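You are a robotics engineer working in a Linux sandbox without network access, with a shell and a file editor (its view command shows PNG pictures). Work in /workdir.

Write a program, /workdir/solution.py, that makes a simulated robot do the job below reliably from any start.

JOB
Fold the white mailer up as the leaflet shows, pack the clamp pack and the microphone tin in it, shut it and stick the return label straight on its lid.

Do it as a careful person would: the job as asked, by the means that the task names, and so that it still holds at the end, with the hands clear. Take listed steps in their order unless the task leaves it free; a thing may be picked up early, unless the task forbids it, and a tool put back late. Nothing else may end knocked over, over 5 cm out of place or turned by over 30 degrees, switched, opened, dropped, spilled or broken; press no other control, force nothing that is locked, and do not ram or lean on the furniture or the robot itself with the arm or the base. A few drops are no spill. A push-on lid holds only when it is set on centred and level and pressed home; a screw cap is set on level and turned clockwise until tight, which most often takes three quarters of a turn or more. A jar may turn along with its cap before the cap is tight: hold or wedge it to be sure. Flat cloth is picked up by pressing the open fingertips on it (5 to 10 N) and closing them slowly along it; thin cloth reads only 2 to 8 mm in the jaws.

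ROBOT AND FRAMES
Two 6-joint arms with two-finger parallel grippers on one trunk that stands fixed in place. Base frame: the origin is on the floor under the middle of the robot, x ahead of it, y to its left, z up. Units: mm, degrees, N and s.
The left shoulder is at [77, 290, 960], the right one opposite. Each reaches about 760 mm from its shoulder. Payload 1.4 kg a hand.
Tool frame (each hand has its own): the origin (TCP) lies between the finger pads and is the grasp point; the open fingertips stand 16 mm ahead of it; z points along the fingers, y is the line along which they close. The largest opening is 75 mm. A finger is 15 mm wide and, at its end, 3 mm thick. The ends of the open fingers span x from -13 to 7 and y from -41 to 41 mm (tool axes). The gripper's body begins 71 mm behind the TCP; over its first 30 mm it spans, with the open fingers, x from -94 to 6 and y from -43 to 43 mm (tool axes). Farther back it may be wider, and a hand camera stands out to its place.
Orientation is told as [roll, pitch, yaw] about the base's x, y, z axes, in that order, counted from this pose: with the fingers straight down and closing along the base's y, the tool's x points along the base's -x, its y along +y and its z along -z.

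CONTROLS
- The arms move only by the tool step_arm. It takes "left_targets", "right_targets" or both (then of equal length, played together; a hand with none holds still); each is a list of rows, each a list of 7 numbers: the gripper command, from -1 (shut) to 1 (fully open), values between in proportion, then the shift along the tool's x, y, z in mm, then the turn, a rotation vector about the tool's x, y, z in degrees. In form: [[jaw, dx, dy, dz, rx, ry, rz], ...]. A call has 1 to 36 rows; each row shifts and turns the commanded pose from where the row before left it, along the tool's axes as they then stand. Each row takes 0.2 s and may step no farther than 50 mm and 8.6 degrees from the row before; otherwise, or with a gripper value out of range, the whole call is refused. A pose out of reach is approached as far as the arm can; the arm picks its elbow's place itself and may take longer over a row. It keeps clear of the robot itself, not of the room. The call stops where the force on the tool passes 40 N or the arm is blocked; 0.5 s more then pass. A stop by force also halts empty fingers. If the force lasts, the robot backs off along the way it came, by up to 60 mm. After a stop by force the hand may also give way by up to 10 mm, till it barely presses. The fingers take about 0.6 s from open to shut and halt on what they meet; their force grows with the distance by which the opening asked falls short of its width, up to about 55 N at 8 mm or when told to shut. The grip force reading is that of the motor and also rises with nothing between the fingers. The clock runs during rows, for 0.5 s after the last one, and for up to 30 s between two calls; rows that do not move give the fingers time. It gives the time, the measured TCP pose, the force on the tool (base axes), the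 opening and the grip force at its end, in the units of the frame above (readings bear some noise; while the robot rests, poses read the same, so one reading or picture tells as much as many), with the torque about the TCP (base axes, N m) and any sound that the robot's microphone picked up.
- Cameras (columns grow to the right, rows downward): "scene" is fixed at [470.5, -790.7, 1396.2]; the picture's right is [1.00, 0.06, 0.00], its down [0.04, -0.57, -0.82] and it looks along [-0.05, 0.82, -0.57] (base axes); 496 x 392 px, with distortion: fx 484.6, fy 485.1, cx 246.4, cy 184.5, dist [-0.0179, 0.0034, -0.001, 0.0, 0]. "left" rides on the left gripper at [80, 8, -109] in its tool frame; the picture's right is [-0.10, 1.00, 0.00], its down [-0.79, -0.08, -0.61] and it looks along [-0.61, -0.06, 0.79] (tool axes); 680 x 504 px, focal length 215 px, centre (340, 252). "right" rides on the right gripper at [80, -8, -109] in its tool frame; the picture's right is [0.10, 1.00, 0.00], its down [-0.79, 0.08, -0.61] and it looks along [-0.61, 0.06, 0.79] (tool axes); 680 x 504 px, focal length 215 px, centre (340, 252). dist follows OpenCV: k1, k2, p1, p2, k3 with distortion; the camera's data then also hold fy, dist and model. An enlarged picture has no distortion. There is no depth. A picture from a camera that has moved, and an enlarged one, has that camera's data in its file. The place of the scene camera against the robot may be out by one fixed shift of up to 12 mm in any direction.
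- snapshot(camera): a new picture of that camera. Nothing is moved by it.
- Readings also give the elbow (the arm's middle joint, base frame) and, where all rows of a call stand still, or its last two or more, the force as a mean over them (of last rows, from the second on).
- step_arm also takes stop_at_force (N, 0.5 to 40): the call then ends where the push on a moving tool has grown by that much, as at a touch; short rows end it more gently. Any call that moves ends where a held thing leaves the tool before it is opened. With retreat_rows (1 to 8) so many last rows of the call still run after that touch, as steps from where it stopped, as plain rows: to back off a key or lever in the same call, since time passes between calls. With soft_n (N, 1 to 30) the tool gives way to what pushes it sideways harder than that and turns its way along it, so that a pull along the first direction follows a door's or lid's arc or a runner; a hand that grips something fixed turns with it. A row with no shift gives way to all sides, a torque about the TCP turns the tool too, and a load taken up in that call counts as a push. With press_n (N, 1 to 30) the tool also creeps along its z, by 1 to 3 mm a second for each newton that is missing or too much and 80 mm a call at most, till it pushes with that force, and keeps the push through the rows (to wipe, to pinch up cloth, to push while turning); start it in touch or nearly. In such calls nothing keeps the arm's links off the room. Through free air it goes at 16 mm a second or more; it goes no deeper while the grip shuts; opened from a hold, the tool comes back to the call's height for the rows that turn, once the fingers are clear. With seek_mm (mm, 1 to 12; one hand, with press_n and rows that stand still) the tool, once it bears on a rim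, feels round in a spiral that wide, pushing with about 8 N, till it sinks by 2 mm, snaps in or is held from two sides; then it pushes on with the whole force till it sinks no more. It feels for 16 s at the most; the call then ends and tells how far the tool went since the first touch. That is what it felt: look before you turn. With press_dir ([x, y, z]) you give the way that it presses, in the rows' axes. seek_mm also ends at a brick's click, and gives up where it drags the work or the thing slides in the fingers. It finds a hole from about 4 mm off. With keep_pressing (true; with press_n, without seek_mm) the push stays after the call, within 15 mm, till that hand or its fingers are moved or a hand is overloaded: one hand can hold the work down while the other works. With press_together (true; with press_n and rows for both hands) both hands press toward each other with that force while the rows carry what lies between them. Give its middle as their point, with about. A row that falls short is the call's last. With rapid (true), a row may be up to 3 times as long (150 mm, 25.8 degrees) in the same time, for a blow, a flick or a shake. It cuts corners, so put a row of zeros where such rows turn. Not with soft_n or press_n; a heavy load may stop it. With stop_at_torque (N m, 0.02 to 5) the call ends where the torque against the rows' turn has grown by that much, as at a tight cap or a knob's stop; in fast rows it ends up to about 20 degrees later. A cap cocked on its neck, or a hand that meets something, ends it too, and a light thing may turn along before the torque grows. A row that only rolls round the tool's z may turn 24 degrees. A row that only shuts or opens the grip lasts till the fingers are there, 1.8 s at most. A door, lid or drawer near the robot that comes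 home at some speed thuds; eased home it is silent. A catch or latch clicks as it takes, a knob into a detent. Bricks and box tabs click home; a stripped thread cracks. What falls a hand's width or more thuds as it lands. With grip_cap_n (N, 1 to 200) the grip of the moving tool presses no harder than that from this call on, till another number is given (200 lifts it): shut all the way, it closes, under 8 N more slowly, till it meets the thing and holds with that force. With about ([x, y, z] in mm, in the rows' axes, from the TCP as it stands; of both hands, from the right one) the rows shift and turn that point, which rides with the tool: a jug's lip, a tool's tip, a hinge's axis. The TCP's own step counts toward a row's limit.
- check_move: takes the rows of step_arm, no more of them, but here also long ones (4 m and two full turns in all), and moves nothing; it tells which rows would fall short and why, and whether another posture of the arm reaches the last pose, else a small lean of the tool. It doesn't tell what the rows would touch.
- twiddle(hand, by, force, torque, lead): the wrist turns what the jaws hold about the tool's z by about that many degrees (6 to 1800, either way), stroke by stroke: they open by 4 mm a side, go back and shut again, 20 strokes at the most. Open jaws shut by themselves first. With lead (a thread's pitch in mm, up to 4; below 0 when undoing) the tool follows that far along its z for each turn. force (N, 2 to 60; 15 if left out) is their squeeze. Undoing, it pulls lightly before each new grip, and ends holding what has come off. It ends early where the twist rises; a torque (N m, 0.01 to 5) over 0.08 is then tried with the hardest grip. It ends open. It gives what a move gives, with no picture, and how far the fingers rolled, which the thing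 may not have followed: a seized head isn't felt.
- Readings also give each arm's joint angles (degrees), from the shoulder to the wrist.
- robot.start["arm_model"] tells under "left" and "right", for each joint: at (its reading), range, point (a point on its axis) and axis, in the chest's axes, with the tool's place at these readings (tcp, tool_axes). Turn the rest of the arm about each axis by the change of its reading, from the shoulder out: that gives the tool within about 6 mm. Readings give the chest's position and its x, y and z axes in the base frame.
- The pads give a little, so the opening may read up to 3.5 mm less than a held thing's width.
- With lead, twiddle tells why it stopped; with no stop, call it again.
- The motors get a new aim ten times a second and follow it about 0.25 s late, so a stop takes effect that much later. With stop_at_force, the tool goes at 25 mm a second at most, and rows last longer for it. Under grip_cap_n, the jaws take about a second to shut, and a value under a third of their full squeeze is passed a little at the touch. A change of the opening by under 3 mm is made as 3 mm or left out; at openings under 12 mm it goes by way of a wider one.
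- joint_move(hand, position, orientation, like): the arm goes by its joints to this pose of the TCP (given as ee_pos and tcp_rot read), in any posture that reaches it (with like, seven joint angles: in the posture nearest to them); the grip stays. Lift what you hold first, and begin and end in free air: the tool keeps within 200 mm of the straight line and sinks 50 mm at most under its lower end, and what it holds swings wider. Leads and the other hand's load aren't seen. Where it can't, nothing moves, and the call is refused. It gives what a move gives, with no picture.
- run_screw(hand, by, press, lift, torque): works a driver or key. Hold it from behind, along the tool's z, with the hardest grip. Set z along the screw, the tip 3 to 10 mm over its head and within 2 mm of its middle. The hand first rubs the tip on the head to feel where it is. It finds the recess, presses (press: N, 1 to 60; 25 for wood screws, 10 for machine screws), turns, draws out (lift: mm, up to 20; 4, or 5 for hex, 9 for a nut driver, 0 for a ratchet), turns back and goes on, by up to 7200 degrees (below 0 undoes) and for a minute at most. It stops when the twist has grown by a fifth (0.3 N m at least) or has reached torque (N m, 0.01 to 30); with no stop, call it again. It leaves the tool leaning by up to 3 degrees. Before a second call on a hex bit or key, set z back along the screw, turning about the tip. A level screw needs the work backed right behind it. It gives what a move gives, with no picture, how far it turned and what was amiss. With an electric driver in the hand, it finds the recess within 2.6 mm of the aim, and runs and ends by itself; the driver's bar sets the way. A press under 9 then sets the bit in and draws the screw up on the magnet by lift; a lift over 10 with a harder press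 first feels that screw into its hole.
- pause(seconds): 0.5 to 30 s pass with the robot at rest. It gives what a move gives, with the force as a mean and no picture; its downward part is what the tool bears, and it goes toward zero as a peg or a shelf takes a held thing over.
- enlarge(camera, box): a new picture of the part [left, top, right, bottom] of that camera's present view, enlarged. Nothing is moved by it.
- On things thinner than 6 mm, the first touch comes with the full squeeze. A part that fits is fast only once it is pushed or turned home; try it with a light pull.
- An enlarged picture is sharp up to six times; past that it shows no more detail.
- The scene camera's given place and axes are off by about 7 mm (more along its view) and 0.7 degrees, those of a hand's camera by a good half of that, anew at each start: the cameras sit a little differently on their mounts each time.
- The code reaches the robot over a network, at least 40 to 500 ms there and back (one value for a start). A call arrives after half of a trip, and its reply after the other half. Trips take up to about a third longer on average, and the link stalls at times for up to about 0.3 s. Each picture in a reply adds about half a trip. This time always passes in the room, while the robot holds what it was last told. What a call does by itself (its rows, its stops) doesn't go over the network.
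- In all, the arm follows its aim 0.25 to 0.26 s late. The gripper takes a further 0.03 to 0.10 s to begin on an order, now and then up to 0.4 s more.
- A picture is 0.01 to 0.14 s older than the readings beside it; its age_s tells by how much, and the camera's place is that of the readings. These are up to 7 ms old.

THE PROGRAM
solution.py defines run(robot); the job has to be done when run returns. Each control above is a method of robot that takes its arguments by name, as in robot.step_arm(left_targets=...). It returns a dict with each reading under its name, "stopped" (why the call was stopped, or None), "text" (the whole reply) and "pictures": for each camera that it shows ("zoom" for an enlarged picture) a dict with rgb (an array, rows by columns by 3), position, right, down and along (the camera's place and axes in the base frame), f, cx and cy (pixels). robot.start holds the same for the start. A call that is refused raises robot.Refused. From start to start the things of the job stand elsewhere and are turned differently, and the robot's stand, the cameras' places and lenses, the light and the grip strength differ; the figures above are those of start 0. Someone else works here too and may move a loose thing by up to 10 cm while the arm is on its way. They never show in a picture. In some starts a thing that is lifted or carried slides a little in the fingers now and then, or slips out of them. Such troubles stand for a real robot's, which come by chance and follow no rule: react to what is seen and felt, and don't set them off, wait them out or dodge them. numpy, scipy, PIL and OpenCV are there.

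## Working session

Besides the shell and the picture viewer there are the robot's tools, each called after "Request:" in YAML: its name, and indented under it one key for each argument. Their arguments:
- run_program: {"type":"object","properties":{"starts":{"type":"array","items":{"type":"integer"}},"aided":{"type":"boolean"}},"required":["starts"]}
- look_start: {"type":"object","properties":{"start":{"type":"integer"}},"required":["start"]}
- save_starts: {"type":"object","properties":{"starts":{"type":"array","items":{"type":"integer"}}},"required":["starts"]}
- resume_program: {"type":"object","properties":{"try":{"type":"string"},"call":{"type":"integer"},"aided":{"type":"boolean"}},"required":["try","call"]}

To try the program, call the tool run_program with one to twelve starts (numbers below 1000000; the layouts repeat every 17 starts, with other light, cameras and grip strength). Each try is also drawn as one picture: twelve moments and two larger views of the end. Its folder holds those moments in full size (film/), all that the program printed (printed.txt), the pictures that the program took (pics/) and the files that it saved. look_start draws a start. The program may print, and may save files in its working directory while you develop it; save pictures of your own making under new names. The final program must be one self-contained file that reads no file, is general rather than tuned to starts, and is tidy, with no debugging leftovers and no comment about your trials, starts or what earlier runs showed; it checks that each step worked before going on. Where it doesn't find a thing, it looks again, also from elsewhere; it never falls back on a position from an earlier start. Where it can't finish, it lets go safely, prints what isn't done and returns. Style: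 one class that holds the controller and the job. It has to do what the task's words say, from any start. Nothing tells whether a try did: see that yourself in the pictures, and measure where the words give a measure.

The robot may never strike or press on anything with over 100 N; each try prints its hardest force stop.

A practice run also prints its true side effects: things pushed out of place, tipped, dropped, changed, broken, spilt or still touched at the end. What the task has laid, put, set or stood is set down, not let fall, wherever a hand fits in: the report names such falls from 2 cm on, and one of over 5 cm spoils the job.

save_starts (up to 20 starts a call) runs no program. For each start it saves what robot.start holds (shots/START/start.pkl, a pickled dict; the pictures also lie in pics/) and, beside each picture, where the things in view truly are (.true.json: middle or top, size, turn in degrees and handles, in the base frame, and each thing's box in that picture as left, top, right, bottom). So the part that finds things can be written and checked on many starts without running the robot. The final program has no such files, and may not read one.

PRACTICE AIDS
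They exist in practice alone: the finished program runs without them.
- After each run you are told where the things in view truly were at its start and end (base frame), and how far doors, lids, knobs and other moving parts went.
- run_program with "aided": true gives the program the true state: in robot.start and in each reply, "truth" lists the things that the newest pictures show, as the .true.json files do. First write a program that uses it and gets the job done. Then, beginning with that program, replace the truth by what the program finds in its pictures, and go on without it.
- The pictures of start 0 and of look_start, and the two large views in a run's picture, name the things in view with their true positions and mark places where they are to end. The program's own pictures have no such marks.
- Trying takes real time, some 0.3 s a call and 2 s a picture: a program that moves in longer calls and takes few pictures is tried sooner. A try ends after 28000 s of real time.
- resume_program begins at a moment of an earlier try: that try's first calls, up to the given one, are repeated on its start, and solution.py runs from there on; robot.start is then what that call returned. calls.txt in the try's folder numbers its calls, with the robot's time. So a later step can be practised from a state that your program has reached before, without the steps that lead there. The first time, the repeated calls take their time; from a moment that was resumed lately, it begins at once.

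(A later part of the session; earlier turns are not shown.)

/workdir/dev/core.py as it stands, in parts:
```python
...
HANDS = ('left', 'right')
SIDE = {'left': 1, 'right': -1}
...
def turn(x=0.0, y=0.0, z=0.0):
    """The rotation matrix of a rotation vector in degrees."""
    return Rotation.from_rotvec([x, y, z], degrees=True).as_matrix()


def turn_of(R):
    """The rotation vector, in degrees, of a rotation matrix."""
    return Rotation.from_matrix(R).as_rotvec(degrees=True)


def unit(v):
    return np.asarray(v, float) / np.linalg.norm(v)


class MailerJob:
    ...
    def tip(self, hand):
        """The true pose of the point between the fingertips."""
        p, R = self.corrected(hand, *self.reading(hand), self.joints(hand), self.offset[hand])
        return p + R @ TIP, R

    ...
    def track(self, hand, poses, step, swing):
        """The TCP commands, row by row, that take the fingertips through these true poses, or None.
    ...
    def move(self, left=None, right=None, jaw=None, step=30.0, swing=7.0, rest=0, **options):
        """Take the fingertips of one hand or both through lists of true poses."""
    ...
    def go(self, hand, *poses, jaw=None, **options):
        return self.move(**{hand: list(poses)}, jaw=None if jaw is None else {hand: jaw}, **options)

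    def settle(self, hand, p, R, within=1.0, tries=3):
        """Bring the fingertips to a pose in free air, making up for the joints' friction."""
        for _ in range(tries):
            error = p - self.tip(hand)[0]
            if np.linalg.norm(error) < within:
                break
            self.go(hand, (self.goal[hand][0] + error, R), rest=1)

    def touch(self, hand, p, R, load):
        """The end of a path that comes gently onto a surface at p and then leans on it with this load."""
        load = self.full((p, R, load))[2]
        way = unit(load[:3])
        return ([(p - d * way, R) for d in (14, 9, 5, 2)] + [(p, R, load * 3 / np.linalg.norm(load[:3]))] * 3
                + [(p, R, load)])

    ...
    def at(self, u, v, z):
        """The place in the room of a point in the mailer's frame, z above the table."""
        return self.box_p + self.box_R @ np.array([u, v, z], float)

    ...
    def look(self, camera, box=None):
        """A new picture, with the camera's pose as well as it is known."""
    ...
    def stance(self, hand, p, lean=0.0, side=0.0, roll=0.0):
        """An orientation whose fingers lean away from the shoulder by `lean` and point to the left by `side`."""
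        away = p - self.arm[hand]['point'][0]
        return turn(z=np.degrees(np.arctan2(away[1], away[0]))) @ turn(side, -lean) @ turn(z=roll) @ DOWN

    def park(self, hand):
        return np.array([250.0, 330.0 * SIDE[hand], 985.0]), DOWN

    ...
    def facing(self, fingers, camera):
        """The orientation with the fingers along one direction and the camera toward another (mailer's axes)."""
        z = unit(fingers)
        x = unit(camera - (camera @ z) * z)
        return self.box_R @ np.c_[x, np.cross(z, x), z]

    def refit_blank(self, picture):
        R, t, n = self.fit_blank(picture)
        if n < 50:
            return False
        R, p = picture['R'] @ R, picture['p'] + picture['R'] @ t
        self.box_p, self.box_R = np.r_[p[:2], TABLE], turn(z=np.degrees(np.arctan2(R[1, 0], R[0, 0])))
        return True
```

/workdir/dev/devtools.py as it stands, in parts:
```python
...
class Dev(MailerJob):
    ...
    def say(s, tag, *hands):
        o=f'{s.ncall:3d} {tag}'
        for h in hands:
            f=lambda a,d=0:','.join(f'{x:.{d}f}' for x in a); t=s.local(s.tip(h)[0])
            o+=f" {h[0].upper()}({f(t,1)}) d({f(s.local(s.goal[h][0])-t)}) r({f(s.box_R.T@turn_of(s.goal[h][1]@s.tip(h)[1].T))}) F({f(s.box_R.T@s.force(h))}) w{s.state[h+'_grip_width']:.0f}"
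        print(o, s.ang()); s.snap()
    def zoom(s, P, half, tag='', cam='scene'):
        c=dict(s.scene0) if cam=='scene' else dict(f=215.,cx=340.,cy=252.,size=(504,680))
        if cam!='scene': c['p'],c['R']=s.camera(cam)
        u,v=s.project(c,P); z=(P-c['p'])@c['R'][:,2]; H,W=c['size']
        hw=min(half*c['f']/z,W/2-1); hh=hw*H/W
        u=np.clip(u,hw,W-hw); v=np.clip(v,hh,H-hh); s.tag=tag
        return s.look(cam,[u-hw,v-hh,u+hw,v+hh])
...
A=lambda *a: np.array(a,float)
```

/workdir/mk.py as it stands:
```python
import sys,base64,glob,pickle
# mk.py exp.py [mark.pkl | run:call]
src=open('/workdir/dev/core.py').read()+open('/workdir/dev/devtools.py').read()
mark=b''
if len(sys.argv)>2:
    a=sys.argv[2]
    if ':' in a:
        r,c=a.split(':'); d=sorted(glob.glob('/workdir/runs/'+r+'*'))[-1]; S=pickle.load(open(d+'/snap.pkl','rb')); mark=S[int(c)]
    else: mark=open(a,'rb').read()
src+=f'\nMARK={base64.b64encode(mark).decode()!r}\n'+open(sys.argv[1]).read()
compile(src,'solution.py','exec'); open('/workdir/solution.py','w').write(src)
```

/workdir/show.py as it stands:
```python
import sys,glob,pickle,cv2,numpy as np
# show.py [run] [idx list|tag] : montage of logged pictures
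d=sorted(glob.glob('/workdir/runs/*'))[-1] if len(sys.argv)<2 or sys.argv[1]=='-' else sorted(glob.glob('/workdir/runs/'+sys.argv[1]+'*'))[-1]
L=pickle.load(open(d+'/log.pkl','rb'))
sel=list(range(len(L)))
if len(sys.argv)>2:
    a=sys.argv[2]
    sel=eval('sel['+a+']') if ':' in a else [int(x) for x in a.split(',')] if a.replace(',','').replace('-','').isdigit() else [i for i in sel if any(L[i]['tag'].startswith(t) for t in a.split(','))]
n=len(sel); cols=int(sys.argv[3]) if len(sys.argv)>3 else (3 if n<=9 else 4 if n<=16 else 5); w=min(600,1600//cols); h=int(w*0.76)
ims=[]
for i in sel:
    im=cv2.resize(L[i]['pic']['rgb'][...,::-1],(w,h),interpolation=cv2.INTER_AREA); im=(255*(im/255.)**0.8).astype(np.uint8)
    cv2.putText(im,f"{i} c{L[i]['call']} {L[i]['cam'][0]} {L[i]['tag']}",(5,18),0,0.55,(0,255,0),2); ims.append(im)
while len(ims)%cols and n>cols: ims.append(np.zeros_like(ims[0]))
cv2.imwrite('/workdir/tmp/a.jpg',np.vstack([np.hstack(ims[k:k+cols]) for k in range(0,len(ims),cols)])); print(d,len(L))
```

Request:
resume_program:
  try: "009_start0"
  call: 35
  aided: true

```text
start 0: the program ran to its end; ended at 91 s after 19 calls; force stops 0; side effects: ml box right side is still touched; picture: runs/024_start0/film.png
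truly, at the start (base frame, mm): white mailer middle [432.0, -7.0, 741.0], turned -121.0 degrees; clamp pack middle [454.0, 276.0, 752.0], turned -25.0 degrees; white mailer inside top [435.0, -9.0, 743.0], turned -121.0 degrees; microphone tin middle [500.0, 360.0, 752.0], turned -29.0 degrees; return label middle [460.0, -315.0, 815.0], turned -101.0 degrees; white mailer left front ear middle [417.0, 122.0, 741.0], turned to -0.0 degrees (shut 90.0, open 0.0); white mailer front wall middle [364.0, 35.0, 741.0], turned to 0.0 degrees (shut 90.0, open 0.0); white mailer right front ear middle [312.0, -54.0, 741.0], turned to -0.0 degrees (shut 90.0, open 0.0); white mailer right wall top middle [358.0, -130.0, 741.0], turned to -0.0 degrees (shut 90.0, open 0.0); white mailer right inner wall middle [342.0, -156.0, 741.0], turned to -0.0 degrees (shut 90.0, open 0.0); white mailer left outer wall middle [490.0, 89.0, 741.0], turned to -0.0 degrees (shut 90.0, open 0.0); white mailer right outer wall middle [374.0, -103.0, 741.0], turned to -0.0 degrees (shut 90.0, open 0.0); white mailer left wall top middle [506.0, 117.0, 741.0], turned to -0.0 degrees (shut 90.0, open 0.0); white mailer left inner wall middle [522.0, 143.0, 741.0], turned to -0.0 degrees (shut 90.0, open 0.0); white mailer right back ear middle [446.0, -135.0, 741.0], turned to 0.0 degrees (shut 90.0, open 0.0); loan tray middle [477.0, 318.0, 744.0], turned -29.0 degrees
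truly, at the end (base frame, mm): white mailer middle [391.0, -16.0, 742.0], turned -120.0 degrees; clamp pack middle [454.0, 276.0, 752.0], turned -25.0 degrees; white mailer inside top [394.0, -18.0, 743.0], turned -120.0 degrees; microphone tin middle [500.0, 360.0, 752.0], turned -29.0 degrees; return label middle [460.0, -315.0, 815.0], turned -101.0 degrees; white mailer right back ear middle [408.0, -144.0, 742.0], turned to 0.8 degrees (shut 90.0, open 0.0); white mailer right outer wall middle [335.0, -113.0, 741.0], turned to -0.0 degrees (shut 90.0, open 0.0); white mailer right wall top middle [319.0, -141.0, 741.0], turned to 0.1 degrees (shut 90.0, open 0.0); white mailer back wall middle [460.0, -56.0, 742.0], turned to 0.0 degrees (shut 90.0, open 0.0); white mailer right inner wall middle [303.0, -168.0, 742.0], turned to 0.0 degrees (shut 90.0, open 0.0); white mailer right lid wing middle [482.0, -176.0, 742.0], turned to 0.0 degrees (shut 90.0, open 0.0); white mailer right front ear middle [271.0, -66.0, 742.0], turned to 0.0 degrees (shut 90.0, open 0.0); white mailer lid middle [528.0, -95.0, 742.0], turned to -0.0 degrees (shut 90.0, open 0.0); white mailer front wall middle [322.0, 24.0, 742.0], turned to 0.0 degrees (shut 90.0, open 0.0); white mailer left back ear middle [510.0, 33.0, 742.0], turned to 0.0 degrees (shut 90.0, open 0.0); white mailer tuck flap middle [593.0, -133.0, 742.0], turned to 0.0 degrees (shut 90.0, open 0.0)
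truly, parts that move: white mailer left front ear turns from 90 (shut) to 0 (open) degrees: -0 at the start, -0 to -0 on the way, 0 at the end; white mailer front wall turns from 90 (shut) to 0 (open) degrees: 0 at the start, 0 to 0 on the way, 0 at the end; white mailer right front ear turns from 90 (shut) to 0 (open) degrees: -0 at the start, -0 to -0 on the way, 0 at the end; white mailer right wall top turns from 90 (shut) to 0 (open) degrees: -0 at the start, -0 to 0.1 on the way, 0.1 at the end; white mailer right inner wall turns from 90 (shut) to 0 (open) degrees: -0 at the start, -0 to -0 on the way, 0 at the end; white mailer left outer wall turns from 90 (shut) to 0 (open) degrees: -0 at the start, -0 to -0 on the way, -0 at the end; white mailer right outer wall turns from 90 (shut) to 0 (open) degrees: -0 at the start, -0 to -0 on the way, -0 at the end; white mailer left wall top turns from 90 (shut) to 0 (open) degrees: -0 at the start, -0 to -0 on the way, -0 at the end
 36 down R(-1.8,-22.5,3.6) d(2,3,0) r(0,-0,-0) F(-1,-4,6) w75  |box -2,6,1 y1 t0
37 f 6 cmd [-30.   0.] 0 tip [-26.7  -1.3] 0.0 box [-17.  -2.] -1.0 [4.2 0.7 6.2]
38 f 12 cmd [-30.   0.] 0 tip [-32.9  -1.7] -1.0 box [-22.  -1.] 0.0 [ 7.5  0.9 12.1]
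39 f 6 cmd [0. 0.] 15 tip [4.1 0.5] 14.0 box [-1.  1.] 1.0 [-0.1 -2.   5. ]
40 f 12 cmd [0. 0.] 15 tip [-0.4  1.3] 14.0 box [0. 0.] 0.0 [-0.5 -2.2 11. ]
41 f 3 cmd [ 0. 30.] 0 tip [-0.2 31.4] 2.0 box [-2. 10.] -1.0 [-1.6 -3.2  1.7]
42 f 6 cmd [  0. -30.] 0 tip [ -0.8 -30.2] -0.0 box [ -2. -17.] 1.0 [1.1 4.1 7.6]
[385.1 -19.9 740. ] [  0.    0.  -31.2]
[385.4 -19.3 740. ] [  0.   0. -31.]
 49 down R(75.1,-97.1,-1.0) d(-1,1,2) r(1,1,-0) F(-2,-1,22) w75  |box 0,5,2 y1 t0
 51 pinch R(75.7,-96.8,-1.2) d(-2,1,2) r(1,1,-0) F(-1,0,23) w64  |box 1,5,2 y1 t0
 52 tilt R(51.4,-95.5,10.1) d(11,-0,13) r(-0,-4,-1) F(-1,0,22) w26 RBe=1 |box 2,5,2 y1 t0
 54 open R(69.2,-94.9,29.1) d(-0,-1,0) r(-0,1,-0) F(0,-1,8) w73 RBe=1 |box 3,6,2 y1 t0
```

```bash
cd /workdir; python3 show.py - 1: 2
```

```text
/workdir/runs/024_start0 3
```

View /workdir/tmp/a.jpg

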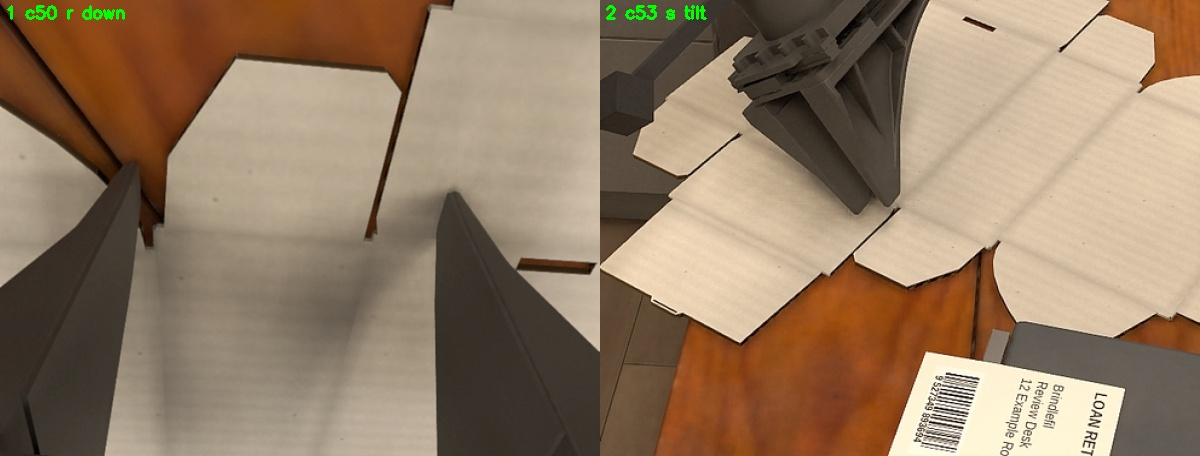

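```bash
cd /workdir
cat > dev/fold.py <<'E'

    # ---------------------------------------------------------------- poses in the mailer's frame

    def pose(self, place, R, force=(0, 0, 0), lever=(0, 0, 0)):
        """A pose of the tips from a place and a force in the mailer's axes; the force acts `lever` away from them."""
        force = self.box_R @ np.array(force, float)
        return self.at(*place), R, np.r_[force, np.cross(self.box_R @ np.array(lever, float) / 1000, force)]

    def turned(self, R, w):
        return self.box_R @ turn(*w) @ self.box_R.T @ R

    def reaches(self, hand, poses):
        return self.track(hand, poses, 40, 8) is not None

    # ---------------------------------------------------------------- the flat blank

    def steer(self, target):
        """Slide the flat blank to a place and square to the robot, with a fingertip in the notch behind each back ear."""
        yaw = turn_of(self.box_R)[2]
        n = int(max(np.linalg.norm(target - self.box_p) / 10, abs(yaw) / 3)) + 2
        above, paths = {}, {}
        for h in HANDS:
            places = [self.at(117, SIDE[h] * 108, 0), self.at(114, SIDE[h] * 98, 0)]
            places += [self.box_p + s * (target - self.box_p) + turn(z=yaw * (1 - s)) @ [111.5, SIDE[h] * 87, 0]
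                       for s in np.linspace(0, 1, n)]
            for lean in (25, 32, 40, 48, 56):
                poses = [(p + [0, 0, 2], self.stance(h, p, lean), np.r_[1.5 * unit(p - last + [0, 0, -1e-3])[:2], -3.5])
                         for p, last in zip(places, places[:1] + places)]
                if self.reaches(h, poses):
                    break
            above[h] = [(poses[0][0] + [0, 0, z], poses[0][1]) for z in (60, 14)]
            paths[h] = self.touch(h, *poses[0])[1:] + poses[1:]
        self.move(**above, jaw=dict.fromkeys(HANDS, 0), rest=1)
        for h in HANDS:
            self.settle(h, *above[h][-1], within=2.5)
        self.move(**paths, rest=1)
        self.say('steered', *HANDS)
        self.move(**{h: [(self.tip(h)[0] + [0, 0, z], self.goal[h][1]) for z in (10, 70)] for h in HANDS}, rest=1)
        self.box_p, self.box_R = target, np.eye(3)

    def prise(self, hand, edge, out, camera, tilt=42.0):
        """Raise a panel that lies on the table: one finger bears on the card past the crease, the other lifts the edge."""
        edge, out, camera = np.r_[edge, 0.0], np.r_[out, 0.0], np.r_[camera, 0.0]
        axis, up = np.cross(out, [0, 0, 1]), np.array([0, 0, 1.0])
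        middle, heel = edge - 32 * out, edge - 61 * out + 3 * up

        def bearing(R, angle, gap, press):
            lever = turn(*(angle * axis)) @ (-out * gap / 2)
            return self.pose(heel - lever, self.turned(R, angle * axis), -press * up, 0.8 * lever)

        for lean in (0.05, 0.15, 0.25, 0.35):
            R = self.facing(-0.05 * out - lean * camera - up, camera)
            down = self.touch(hand, *self.pose(middle + up, R, -24 * up, -15 * out))
            lift = [bearing(R, a, 60 - a / 8, 24) for a in np.linspace(0, tilt, 7)[1:]]
            if self.reaches(hand, down + lift + [bearing(R, tilt, 74, 10)]):
                break
        self.go(hand, self.pose(middle + 60 * up, R), down[0], jaw=75, rest=1, grip_cap_n=200)
        self.settle(hand, *down[0])
        self.go(hand, *down[1:])
        self.go(hand, jaw=60, rest=3)
        self.say('pinch %.2f %.0fN' % (lean, self.state[hand + '_grasp_force']), hand)
        self.go(hand, *lift, swing=8, jaw=0, grip_cap_n=7)
        self.say('tilt', hand)
        held = self.state[hand + '_grip_width'] > 42
        self.go(hand, bearing(R, tilt, 74, 10), jaw=74, grip_cap_n=200, rest=1)
        self.go(hand, bearing(R, tilt, 74, 0), self.pose(middle + 70 * up, R))
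        return held
E
sed -i "s#src=open('/workdir/dev/core.py').read()+#src=open('/workdir/dev/core.py').read()+open('/workdir/dev/fold.py').read()+#" mk.py
cat > dev/e16.py <<'E'
def experiment(s):
    s.steer(A(365,5,740))
    print(s.refit_blank(s.look('right')),s.box_p,turn_of(s.box_R)); s.say('at')
    s.go('left',s.park('left'))
    for k in range(2):
        if s.prise('right',(106.3,-95),(1,0),(0,-1),50): break
    s.say('back'); s.zoom(s.at(50,-50,20),200,'back')
    for k in range(2):
        if s.prise('right',(-109,-50),(-1,0),(0,-1),35): break
    s.say('front')
    for k in range(2):
        if s.prise('right',(-25,-202.5),(0,-1),(-1,0),42): break
    s.say('side'); s.zoom(s.at(0,-50,20),220,'side')
E
python3 mk.py dev/e16.py tmp/cal0.pkl
```

```text
(no output)
```

Request:
resume_program:
  try: "009_start0"
  call: 35
  aided: true

```text
start 0: the program ran to its end; ended at 56 s after 0 calls; force stops 0; side effects: none; picture: runs/025_start0/film.png
truly, at the start (base frame, mm): white mailer middle [432.0, -7.0, 741.0], turned -121.0 degrees; clamp pack middle [454.0, 276.0, 752.0], turned -25.0 degrees; white mailer inside top [435.0, -9.0, 743.0], turned -121.0 degrees; microphone tin middle [500.0, 360.0, 752.0], turned -29.0 degrees; return label middle [460.0, -315.0, 815.0], turned -101.0 degrees; white mailer left front ear middle [417.0, 122.0, 741.0], turned to -0.0 degrees (shut 90.0, open 0.0); white mailer front wall middle [364.0, 35.0, 741.0], turned to 0.0 degrees (shut 90.0, open 0.0); white mailer right front ear middle [312.0, -54.0, 741.0], turned to -0.0 degrees (shut 90.0, open 0.0); white mailer right wall top middle [358.0, -130.0, 741.0], turned to -0.0 degrees (shut 90.0, open 0.0); white mailer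 right inner wall middle [342.0, -156.0, 741.0], turned to -0.0 degrees (shut 90.0, open 0.0); white mailer left outer wall middle [490.0, 89.0, 741.0], turned to -0.0 degrees (shut 90.0, open 0.0); white mailer right outer wall middle [374.0, -103.0, 741.0], turned to -0.0 degrees (shut 90.0, open 0.0); white mailer left wall top middle [506.0, 117.0, 741.0], turned to -0.0 degrees (shut 90.0, open 0.0); white mailer left inner wall middle [522.0, 143.0, 741.0], turned to -0.0 degrees (shut 90.0, open 0.0); white mailer right back ear middle [446.0, -135.0, 741.0], turned to 0.0 degrees (shut 90.0, open 0.0); loan tray middle [477.0, 318.0, 744.0], turned -29.0 degrees
truly, at the end (base frame, mm): white mailer middle [432.0, -7.0, 741.0], turned -121.0 degrees; clamp pack middle [454.0, 276.0, 752.0], turned -25.0 degrees; white mailer inside top [435.0, -9.0, 743.0], turned -121.0 degrees; microphone tin middle [500.0, 360.0, 752.0], turned -29.0 degrees; return label middle [460.0, -315.0, 815.0], turned -101.0 degrees; white mailer right inner wall middle [342.0, -156.0, 741.0], turned to -0.0 degrees (shut 90.0, open 0.0); label feeder middle [500.0, -323.0, 777.0], turned -101.0 degrees; white mailer right wall top middle [358.0, -130.0, 741.0], turned to -0.0 degrees (shut 90.0, open 0.0); loan tray middle [477.0, 318.0, 744.0], turned -29.0 degrees; white mailer right outer wall middle [374.0, -103.0, 741.0], turned to -0.0 degrees (shut 90.0, open 0.0); white mailer left front ear middle [417.0, 122.0, 741.0], turned to -0.0 degrees (shut 90.0, open 0.0); white mailer right back ear middle [446.0, -135.0, 741.0], turned to 0.0 degrees (shut 90.0, open 0.0); white mailer right front ear middle [312.0, -54.0, 741.0], turned to -0.0 degrees (shut 90.0, open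 0.0); white mailer right lid wing middle [520.0, -168.0, 741.0], turned to 0.0 degrees (shut 90.0, open 0.0); white mailer front wall middle [364.0, 35.0, 741.0], turned to 0.0 degrees (shut 90.0, open 0.0); white mailer left inner wall middle [522.0, 143.0, 741.0], turned to -0.0 degrees (shut 90.0, open 0.0)
truly, parts that move: white mailer left front ear turns from 90 (shut) to 0 (open) degrees: -0 at the start, -0 to -0 on the way, -0 at the end; white mailer front wall turns from 90 (shut) to 0 (open) degrees: 0 at the start, 0 to 0 on the way, 0 at the end; white mailer right front ear turns from 90 (shut) to 0 (open) degrees: -0 at the start, -0 to -0 on the way, -0 at the end; white mailer right wall top turns from 90 (shut) to 0 (open) degrees: -0 at the start, -0 to -0 on the way, -0 at the end; white mailer right inner wall turns from 90 (shut) to 0 (open) degrees: -0 at the start, -0 to -0 on the way, -0 at the end; white mailer left outer wall turns from 90 (shut) to 0 (open) degrees: -0 at the start, -0 to -0 on the way, -0 at the end; white mailer right outer wall turns from 90 (shut) to 0 (open) degrees: -0 at the start, -0 to -0 on the way, -0 at the end; white mailer left wall top turns from 90 (shut) to 0 (open) degrees: -0 at the start, -0 to -0 on the way, -0 at the end
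ERR a pose is out of reach ['experiment:511', 'steer:392', 'move:453', 'move:152']
```

```bash
cd /workdir && ls && wc -l dev/*.py mk.py show.py && cat dev/core.py
```

```text
dev
mk.py
out.sh
pics
runs
shots
show.py
solution.py
start0
tmp
   76 dev/base.py
   17 dev/common.py
  359 dev/core.py
   81 dev/devtools.py
   15 dev/e1.py
   21 dev/e10.py
   33 dev/e11.py
   36 dev/e12.py
   19 dev/e13.py
   11 dev/e14.py
   23 dev/e15.py
   13 dev/e16.py
   27 dev/e2.py
   29 dev/e3.py
   12 dev/e4.py
   20 dev/e5.py
   33 dev/e6.py
   17 dev/e7.py
   20 dev/e8.py
   20 dev/e9.py
   68 dev/flat.py
   67 dev/fold.py
   44 dev/kin.py
   11 mk.py
   15 show.py
 1087 total
import numpy as np
import cv2
from scipy.optimize import least_squares
from scipy.spatial.transform import Rotation

HANDS = ('left', 'right')
SIDE = {'left': 1, 'right': -1}
JOINTS = [0, 1, 3, 4, 5, 6]
DOWN = np.diag([-1.0, 1.0, -1.0])
TIP = np.array([1.0, 0.0, 16.0])
STIFFNESS = np.array([80.0, 80.0, 80.0, 10.0, 10.0, 10.0])
TABLE = 740.0
CARD = 3.0
HALF_OUTLINE = [(260.3, 0), (260.3, 46), (258.8, 53.5), (254, 61.2), (246.5, 66.1), (239, 67.6), (210, 67.6), (209.5, 73.1),
                (202.5, 73.2), (185.5, 120.4), (154.2, 120.4), (141.4, 112.6), (130.8, 104.6), (122.1, 96.1), (116, 87.3),
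                (113, 80.2), (107, 81.3), (105.6, 102.7), (91.3, 127.6), (59.2, 127.7), (55, 123.6), (53.3, 123.6), (53.3, 141.4),
                (49.1, 141.8), (45.9, 202.5), (10.3, 202.5), (7.8, 205.6), (-7.8, 205.6), (-10.3, 202.5), (-45.9, 202.5),
                (-49.1, 141.8), (-53.3, 141.4), (-53.3, 123.6), (-55, 123.6), (-59.2, 127.7), (-91.3, 127.6), (-105.6, 102.7),
                (-107, 81.3), (-109, 80.8), (-109, 11), (-103.4, 9.4), (-99.4, 5.4), (-98, 0)]
OUTLINE = np.array(HALF_OUTLINE + [(u, -v) for u, v in HALF_OUTLINE[-2:0:-1]])


def turn(x=0.0, y=0.0, z=0.0):
    """The rotation matrix of a rotation vector in degrees."""
    return Rotation.from_rotvec([x, y, z], degrees=True).as_matrix()


def turn_of(R):
    """The rotation vector, in degrees, of a rotation matrix."""
    return Rotation.from_matrix(R).as_rotvec(degrees=True)


def unit(v):
    return np.asarray(v, float) / np.linalg.norm(v)


class MailerJob:
    def __init__(self, robot):
        self.robot = robot
        self.state = robot.start
        self.arm = {h: self.read_arm(h) for h in HANDS}
        self.offset = {h: np.zeros(6) for h in HANDS}
        self.command = {h: self.reading(h) for h in HANDS}
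        self.goal = {h: self.full(self.tip(h)) for h in HANDS}
        self.jaw = {h: self.state[h + '_grip_width'] for h in HANDS}
        self.mount = {}
        for h in HANDS:
            p, R = self.reading(h)
            cp, cR = self.given_camera(self.state['pictures'][h])
            self.mount[h] = (R.T @ (cp - p), R.T @ cR)
        self.box_p, self.box_R = np.zeros(3), np.eye(3)

    # ---------------------------------------------------------------- kinematics

    def read_arm(self, hand):
        model = self.state['arm_model'][hand]
        chest = np.array(self.state['chest position'])
        axis = np.array([unit(a) for a in np.array(model['axis'])[JOINTS]])
        low, high = np.array(model['range'])[JOINTS].T
        return dict(at=np.array(model['at'])[JOINTS], low=low, high=high, axis=axis,
                    point=np.array(model['point'])[JOINTS] + chest,
                    cross=np.array([np.cross(np.eye(3), a) for a in axis]), tcp=np.array(model['tcp']) + chest,
                    tool=Rotation.from_matrix(np.array(model['tool_axes']).T).as_matrix())

    def chain(self, hand, q):
        """The TCP's pose and the joints' points and axes at these joint angles."""
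        arm = self.arm[hand]
        R, t = np.eye(3), np.zeros(3)
        points, axes = [], []
        for K, a, p, d in zip(arm['cross'], arm['axis'], arm['point'], np.radians(q - arm['at'])):
            points.append(R @ p + t)
            axes.append(R @ a)
            M = np.eye(3) + np.sin(d) * K + (1 - np.cos(d)) * K @ K
            t = t + R @ (p - M @ p)
            R = R @ M
        return R @ arm['tcp'] + t, R @ arm['tool'], np.array(points), np.array(axes)

    def solve(self, hand, p, R, q):
        """Joint angles near q for a TCP pose, and by how many mm the pose is missed."""
        arm = self.arm[hand]
        for _ in range(60):
            pq, Rq, points, axes = self.chain(hand, q)
            e = np.r_[p - pq, 150 * np.radians(turn_of(R @ Rq.T))]
            miss = np.linalg.norm(e)
            if miss < 0.05:
                break
            J = np.hstack([np.cross(axes, pq - points), 150 * axes]).T
            dq = np.degrees(J.T @ np.linalg.solve(J @ J.T + (20 + miss) * np.eye(6), e))
            new = np.clip(q + dq * min(1, 25 / np.abs(dq).max()), arm['low'], arm['high'])
            if np.abs(new - q).max() < 0.005:
                break
            q = new
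        return q, miss

    def margin(self, hand, q):
        return min((q - self.arm[hand]['low']).min(), (self.arm[hand]['high'] - q).min())

    def joints(self, hand):
        return np.array(self.state[hand + '_joint angles'])[JOINTS]

    def reading(self, hand):
        R = Rotation.from_euler('xyz', self.state[hand + '_tcp_rot'], degrees=True).as_matrix() @ DOWN
        return np.array(self.state[hand + '_ee_pos']), R

    def corrected(self, hand, p, R, q, offset):
        """The true TCP pose that belongs to a pose and joint angles as they are read."""
        p0, R0 = self.chain(hand, q)[:2]
        p1, R1 = self.chain(hand, q + offset)[:2]
        return p + p1 - p0, R1 @ R0.T @ R

    def tip(self, hand):
        """The true pose of the point between the fingertips."""
        p, R = self.corrected(hand, *self.reading(hand), self.joints(hand), self.offset[hand])
        return p + R @ TIP, R

    # ---------------------------------------------------------------- motion

    def track(self, hand, poses, step, swing):
        """The TCP commands, row by row, that take the fingertips through these true poses, or None.

        A pose is (place, orientation) or has a third part: the force and torque that the tips are to exert there.
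        """
        p0, R0, W0 = self.goal[hand]
        q = self.joints(hand) + self.offset[hand]
        out = []
        for p1, R1, W1 in map(self.full, poses):
            w = turn_of(R0.T @ R1)
            rows = np.linalg.norm(w) / swing + np.linalg.norm(W1 - W0) / 5
            n = max(1, int(np.ceil(max(rows, np.linalg.norm(p1 - p0) / step))))
            for s in np.arange(1, n + 1) / n:
                p, R, W = p0 + s * (p1 - p0), R0 @ turn(*(s * w)), W0 + s * (W1 - W0)
                q, miss = self.solve(hand, p - R @ TIP, R, q)
                points, axes = self.chain(hand, q)[2:]
                torques = np.cross(axes, (p - points) / 1000) @ W[:3] + axes @ W[3:]
                aim = q - self.offset[hand] + np.degrees(torques / STIFFNESS)
                if miss > 1.0 or self.margin(hand, aim) < 1.0:
                    return None
                out.append(self.chain(hand, aim)[:2])
            p0, R0, W0 = p1, R1, W1
        return out

    @staticmethod
    def full(pose):
        load = pose[2] if len(pose) > 2 else []
        return np.array(pose[0], float), pose[1], np.r_[load, np.zeros(6 - len(load))]

    def move(self, left=None, right=None, jaw=None, step=30.0, swing=7.0, rest=0, **options):
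        """Take the fingertips of one hand or both through lists of true poses."""
        paths = {h: poses for h, poses in zip(HANDS, (left, right)) if poses is not None}
        tracks = {h: self.track(h, poses, step, swing) for h, poses in paths.items()}
        if any(t is None for t in tracks.values()):
            raise RuntimeError('a pose is out of reach')
        self.jaw.update(jaw or {})
        n = max(len(t) for t in tracks.values()) + rest
        rows = {}
        for h, track in tracks.items():
            p0, R0 = self.command[h]
            rows[h] = []
            for p, R in track + [track[-1] if track else (p0, R0)] * (n - len(track)):
                row = np.r_[np.clip(self.jaw[h] / 37.5 - 1, -1, 1), R0.T @ (p - p0), turn_of(R0.T @ R)]
                rows[h].append([round(float(x), 5) for x in row])
                p0, R0 = p, R
            self.command[h] = (p0, R0)
            if paths[h]:
                self.goal[h] = self.full(paths[h][-1])
        for k in range(0, n, 36):
            self.state = self.robot.step_arm(**{h + '_targets': r[k:k + 36] for h, r in rows.items()}, **options)
            if self.state['stopped'] or 'out of reach' in self.state['text']:
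                for h in rows:
                    self.command[h], self.goal[h] = self.reading(h), self.full(self.tip(h))
                return self.state['stopped'] or 'out of reach'
        return None

    def go(self, hand, *poses, jaw=None, **options):
        return self.move(**{hand: list(poses)}, jaw=None if jaw is None else {hand: jaw}, **options)

    def settle(self, hand, p, R, within=1.0, tries=3):
        """Bring the fingertips to a pose in free air, making up for the joints' friction."""
        for _ in range(tries):
            error = p - self.tip(hand)[0]
            if np.linalg.norm(error) < within:
                break
            self.go(hand, (self.goal[hand][0] + error, R), rest=1)

    def touch(self, hand, p, R, load):
        """The end of a path that comes gently onto a surface at p and then leans on it with this load."""
        load = self.full((p, R, load))[2]
        way = unit(load[:3])
        return ([(p - d * way, R) for d in (14, 9, 5, 2)] + [(p, R, load * 3 / np.linalg.norm(load[:3]))] * 3
                + [(p, R, load)])

    def force(self, hand):
        return np.array(self.state[hand + '_ft_force'])

    def at(self, u, v, z):
        """The place in the room of a point in the mailer's frame, z above the table."""
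        return self.box_p + self.box_R @ np.array([u, v, z], float)

    def local(self, p):
        return self.box_R.T @ (p - self.box_p)

    # ---------------------------------------------------------------- cameras

    @staticmethod
    def given_camera(picture):
        axes = np.c_[picture['right'], picture['down'], picture['along']]
        return np.array(picture['position']), Rotation.from_matrix(axes).as_matrix()

    def camera(self, hand):
        p, R = self.tip(hand)
        return p + R @ (self.mount[hand][0] - TIP), R @ self.mount[hand][1]

    def look(self, camera, box=None):
        """A new picture, with the camera's pose as well as it is known."""
        if box is None:
            reply = self.robot.snapshot(camera=camera)
        else:
            reply = self.robot.enlarge(camera=camera, box=[int(round(b)) for b in box])
        picture = dict(next(iter(reply['pictures'].values())))
        picture['p'], picture['R'] = self.given_camera(picture)
        if camera != 'scene':
            picture['p'], picture['R'] = self.camera(camera)
        self.on_look(camera, picture, reply)
        return picture

    @staticmethod
    def project(picture, points):
        X = (np.asarray(points, float) - picture['p']) @ picture['R']
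        return np.array([picture['cx'], picture['cy']]) + picture['f'] * X[..., :2] / np.maximum(X[..., 2:], 1.0)

    @staticmethod
    def sample(image, uv):
        uv = (uv - 0.5).astype(np.float32)
        return cv2.remap(image, uv[..., 0], uv[..., 1], cv2.INTER_LINEAR, borderMode=cv2.BORDER_CONSTANT,
                         borderValue=(np.nan,) * 4)

    @staticmethod
    def rim_points(outline, step=6.0):
        """Points along a closed outline, with their outward normals."""
        points, normals = [], []
        for a, b in zip(outline, np.roll(outline, -1, 0)):
            length = np.linalg.norm(b - a)
            if length >= 7:
                t = (b - a) / length
                n = max(1, int((length - 4) / step))
                for s in (np.arange(n) + 0.5) / n * (length - 4) + 2:
                    points.append(a + t * s)
                    normals.append([t[1], -t[0]])
        return np.array(points), np.array(normals)

    def fit_blank(self, picture, reaches=(30, 20, 12, 6, 4, 3, 3)):
        """The pose of the flat blank in the camera's axes, from its outline, and the number of points that fit."""
        R, t = picture['R'].T @ self.box_R, picture['R'].T @ (self.box_p - picture['p'])
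        rgb = cv2.GaussianBlur(picture['rgb'].astype(np.float32), (0, 0), 0.7)
        rim, normal = self.rim_points(OUTLINE)
        outward = np.c_[normal, np.zeros(len(rim))]
        f, centre = picture['f'], np.array([picture['cx'], picture['cy']])

        def pixel(X):
            return centre + f * X[:, :2] / np.maximum(X[:, 2:], 1.0)

        for reach in reaches:
            facing = (((-R.T @ t)[:2] - rim) * normal).sum(1) > 0
            P = np.c_[rim, np.where(facing, 0.0, CARD)]
            X = P @ R.T + t
            uv = pixel(X)
            n = (pixel(X + np.cross([0, 0, 1], outward) @ R.T) - uv) @ np.array([[0, -1], [1, 0]])
            n *= (np.sign(((pixel(X + outward @ R.T) - uv) * n).sum(1)) / (np.linalg.norm(n, axis=1) + 1e-9))[:, None]
            s = np.arange(-reach - 3, reach + 3.01, 0.5)
            strip = self.sample(rgb, uv[:, None] + s[None, :, None] * n[:, None])
            red, blue = strip[..., 0], strip[..., 2]
            fall = np.nan_to_num(blue[:, 4:-8] - blue[:, 8:-4])
            inside, outside = blue[:, :-12], blue[:, 12:]
            valid = (outside < 0.5 * inside) & (outside < 0.62 * red[:, 12:]) & (inside > 0.55 * red[:, :-12]) & (inside > 50)
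            k = (fall * valid * np.exp(-0.5 * (s[6:-6] / reach) ** 2)).argmax(1)
            i = np.arange(len(k))
            good = (fall[i, k] * valid[i, k] > 15) & (X[:, 2] > 20) & (k > 0) & (k < fall.shape[1] - 1)
            if good.sum() < 20:
                return R, t, 0
            k = np.clip(k, 1, fall.shape[1] - 2)
            a, b, c = fall[i, k - 1], fall[i, k], fall[i, k + 1]
            shift = s[6:-6][k] + 0.5 * np.clip(0.5 * (a - c) / np.minimum(a - 2 * b + c, -1e-3), -1, 1)
            seen, n, P = (uv + n * shift[:, None])[good], n[good], P[good]
            for _ in range(6):
                X = P @ R.T + t
                r = ((seen - pixel(X)) * n).sum(1)
                g = f * np.c_[n / X[:, 2:], -(n * X[:, :2]).sum(1) / X[:, 2] ** 2]
                J = np.c_[np.cross(X, g), g]
                w = 1 / (1 + (r / max(0.5, reach / 6)) ** 2)
                dx = np.linalg.solve(J.T @ (J * w[:, None]) + np.diag([1e3] * 3 + [1e-2] * 3), J.T @ (w * r))
                M = Rotation.from_rotvec(dx[:3]).as_matrix()
                R, t = M @ R, M @ t + dx[3:]
        return R, t, int((np.abs(r) < 1).sum())

    # ---------------------------------------------------------------- calibration

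    def stance(self, hand, p, lean=0.0, side=0.0, roll=0.0):
        """An orientation whose fingers lean away from the shoulder by `lean` and point to the left by `side`."""
        away = p - self.arm[hand]['point'][0]
        return turn(z=np.degrees(np.arctan2(away[1], away[0]))) @ turn(side, -lean) @ turn(z=roll) @ DOWN

    def park(self, hand):
        return np.array([250.0, 330.0 * SIDE[hand], 985.0]), DOWN

    def calibrate(self):
        """Find the joints' offsets, the hand cameras' places and the blank's pose from views of the blank."""
        views = []
        for h in HANDS:
            s = SIDE[h]
            for u, v, z, lean, side, roll in ((-20, 90, 130, 5, 0, 20), (10, 20, 120, 25, -15, -70), (0, 40, 90, 15, 20, -85),
                                              (0, 90, 100, 0, 0, 0), (30, 30, 130, 30, 0, 10), (30, 20, 90, 20, -15, 75),
                                              (20, 70, 110, 10, 15, 85), (0, 20, 80, 15, 0, 30)):
                p = self.box_p + [u, s * v, z]
                for more in (0, 8, 16):
                    R = self.stance(h, p, lean + more, s * side, s * roll)
                    if self.track(h, [(p, R)], 30, 7):
                        break
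                else:
                    continue
                self.go(h, (p, R), jaw=0, rest=1)
                R_seen, t_seen, n = self.fit_blank(self.look(h))
                if n > 60:
                    views.append((h, *self.reading(h), self.joints(h), R_seen, t_seen))
            self.go(h, self.park(h), step=40)
        mount, box_p, box_R = dict(self.mount), self.box_p, self.box_R

        def apply(x):
            for h, y in zip(HANDS, (x[:12], x[12:24])):
                self.offset[h] = y[:6] + [0, 0, 0.7, -1.6, 0, 0]
                self.mount[h] = (mount[h][0] + y[6:9], turn(*y[9:]) @ mount[h][1])
            self.box_p, self.box_R = box_p + [x[24], x[25], 0], turn(z=x[26]) @ box_R

        def errors(x):
            apply(x)
            out = [x * np.r_[np.tile([1.5] * 3 + [0.6] * 3 + [0.2] * 3 + [1.5] * 3, 2), 0.02, 0.02, 0.05]]
            for h, p, R, q, R_seen, t_seen in views:
                p, R = self.corrected(h, p, R, q, self.offset[h])
                cp, cR = p + R @ self.mount[h][0], R @ self.mount[h][1]
                M = self.box_R @ R_seen.T @ cR.T
                out.append(np.r_[self.box_p + M @ (p - cp - cR @ t_seen) - p, 3 * turn_of(M)])
            return np.concatenate(out)

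        fit = least_squares(errors, np.zeros(27), loss='soft_l1', f_scale=2.0)
        apply(fit.x)
        print('calibrated on %d views to %.1f mm' % (len(views), np.std(fit.fun[27:])), fit.x)

    def facing(self, fingers, camera):
        """The orientation with the fingers along one direction and the camera toward another (mailer's axes)."""
        z = unit(fingers)
        x = unit(camera - (camera @ z) * z)
        return self.box_R @ np.c_[x, np.cross(z, x), z]

    def refit_blank(self, picture):
        R, t, n = self.fit_blank(picture)
        if n < 50:
            return False
        R, p = picture['R'] @ R, picture['p'] + picture['R'] @ t
        self.box_p, self.box_R = np.r_[p[:2], TABLE], turn(z=np.degrees(np.arctan2(R[1, 0], R[0, 0])))
        return True
```

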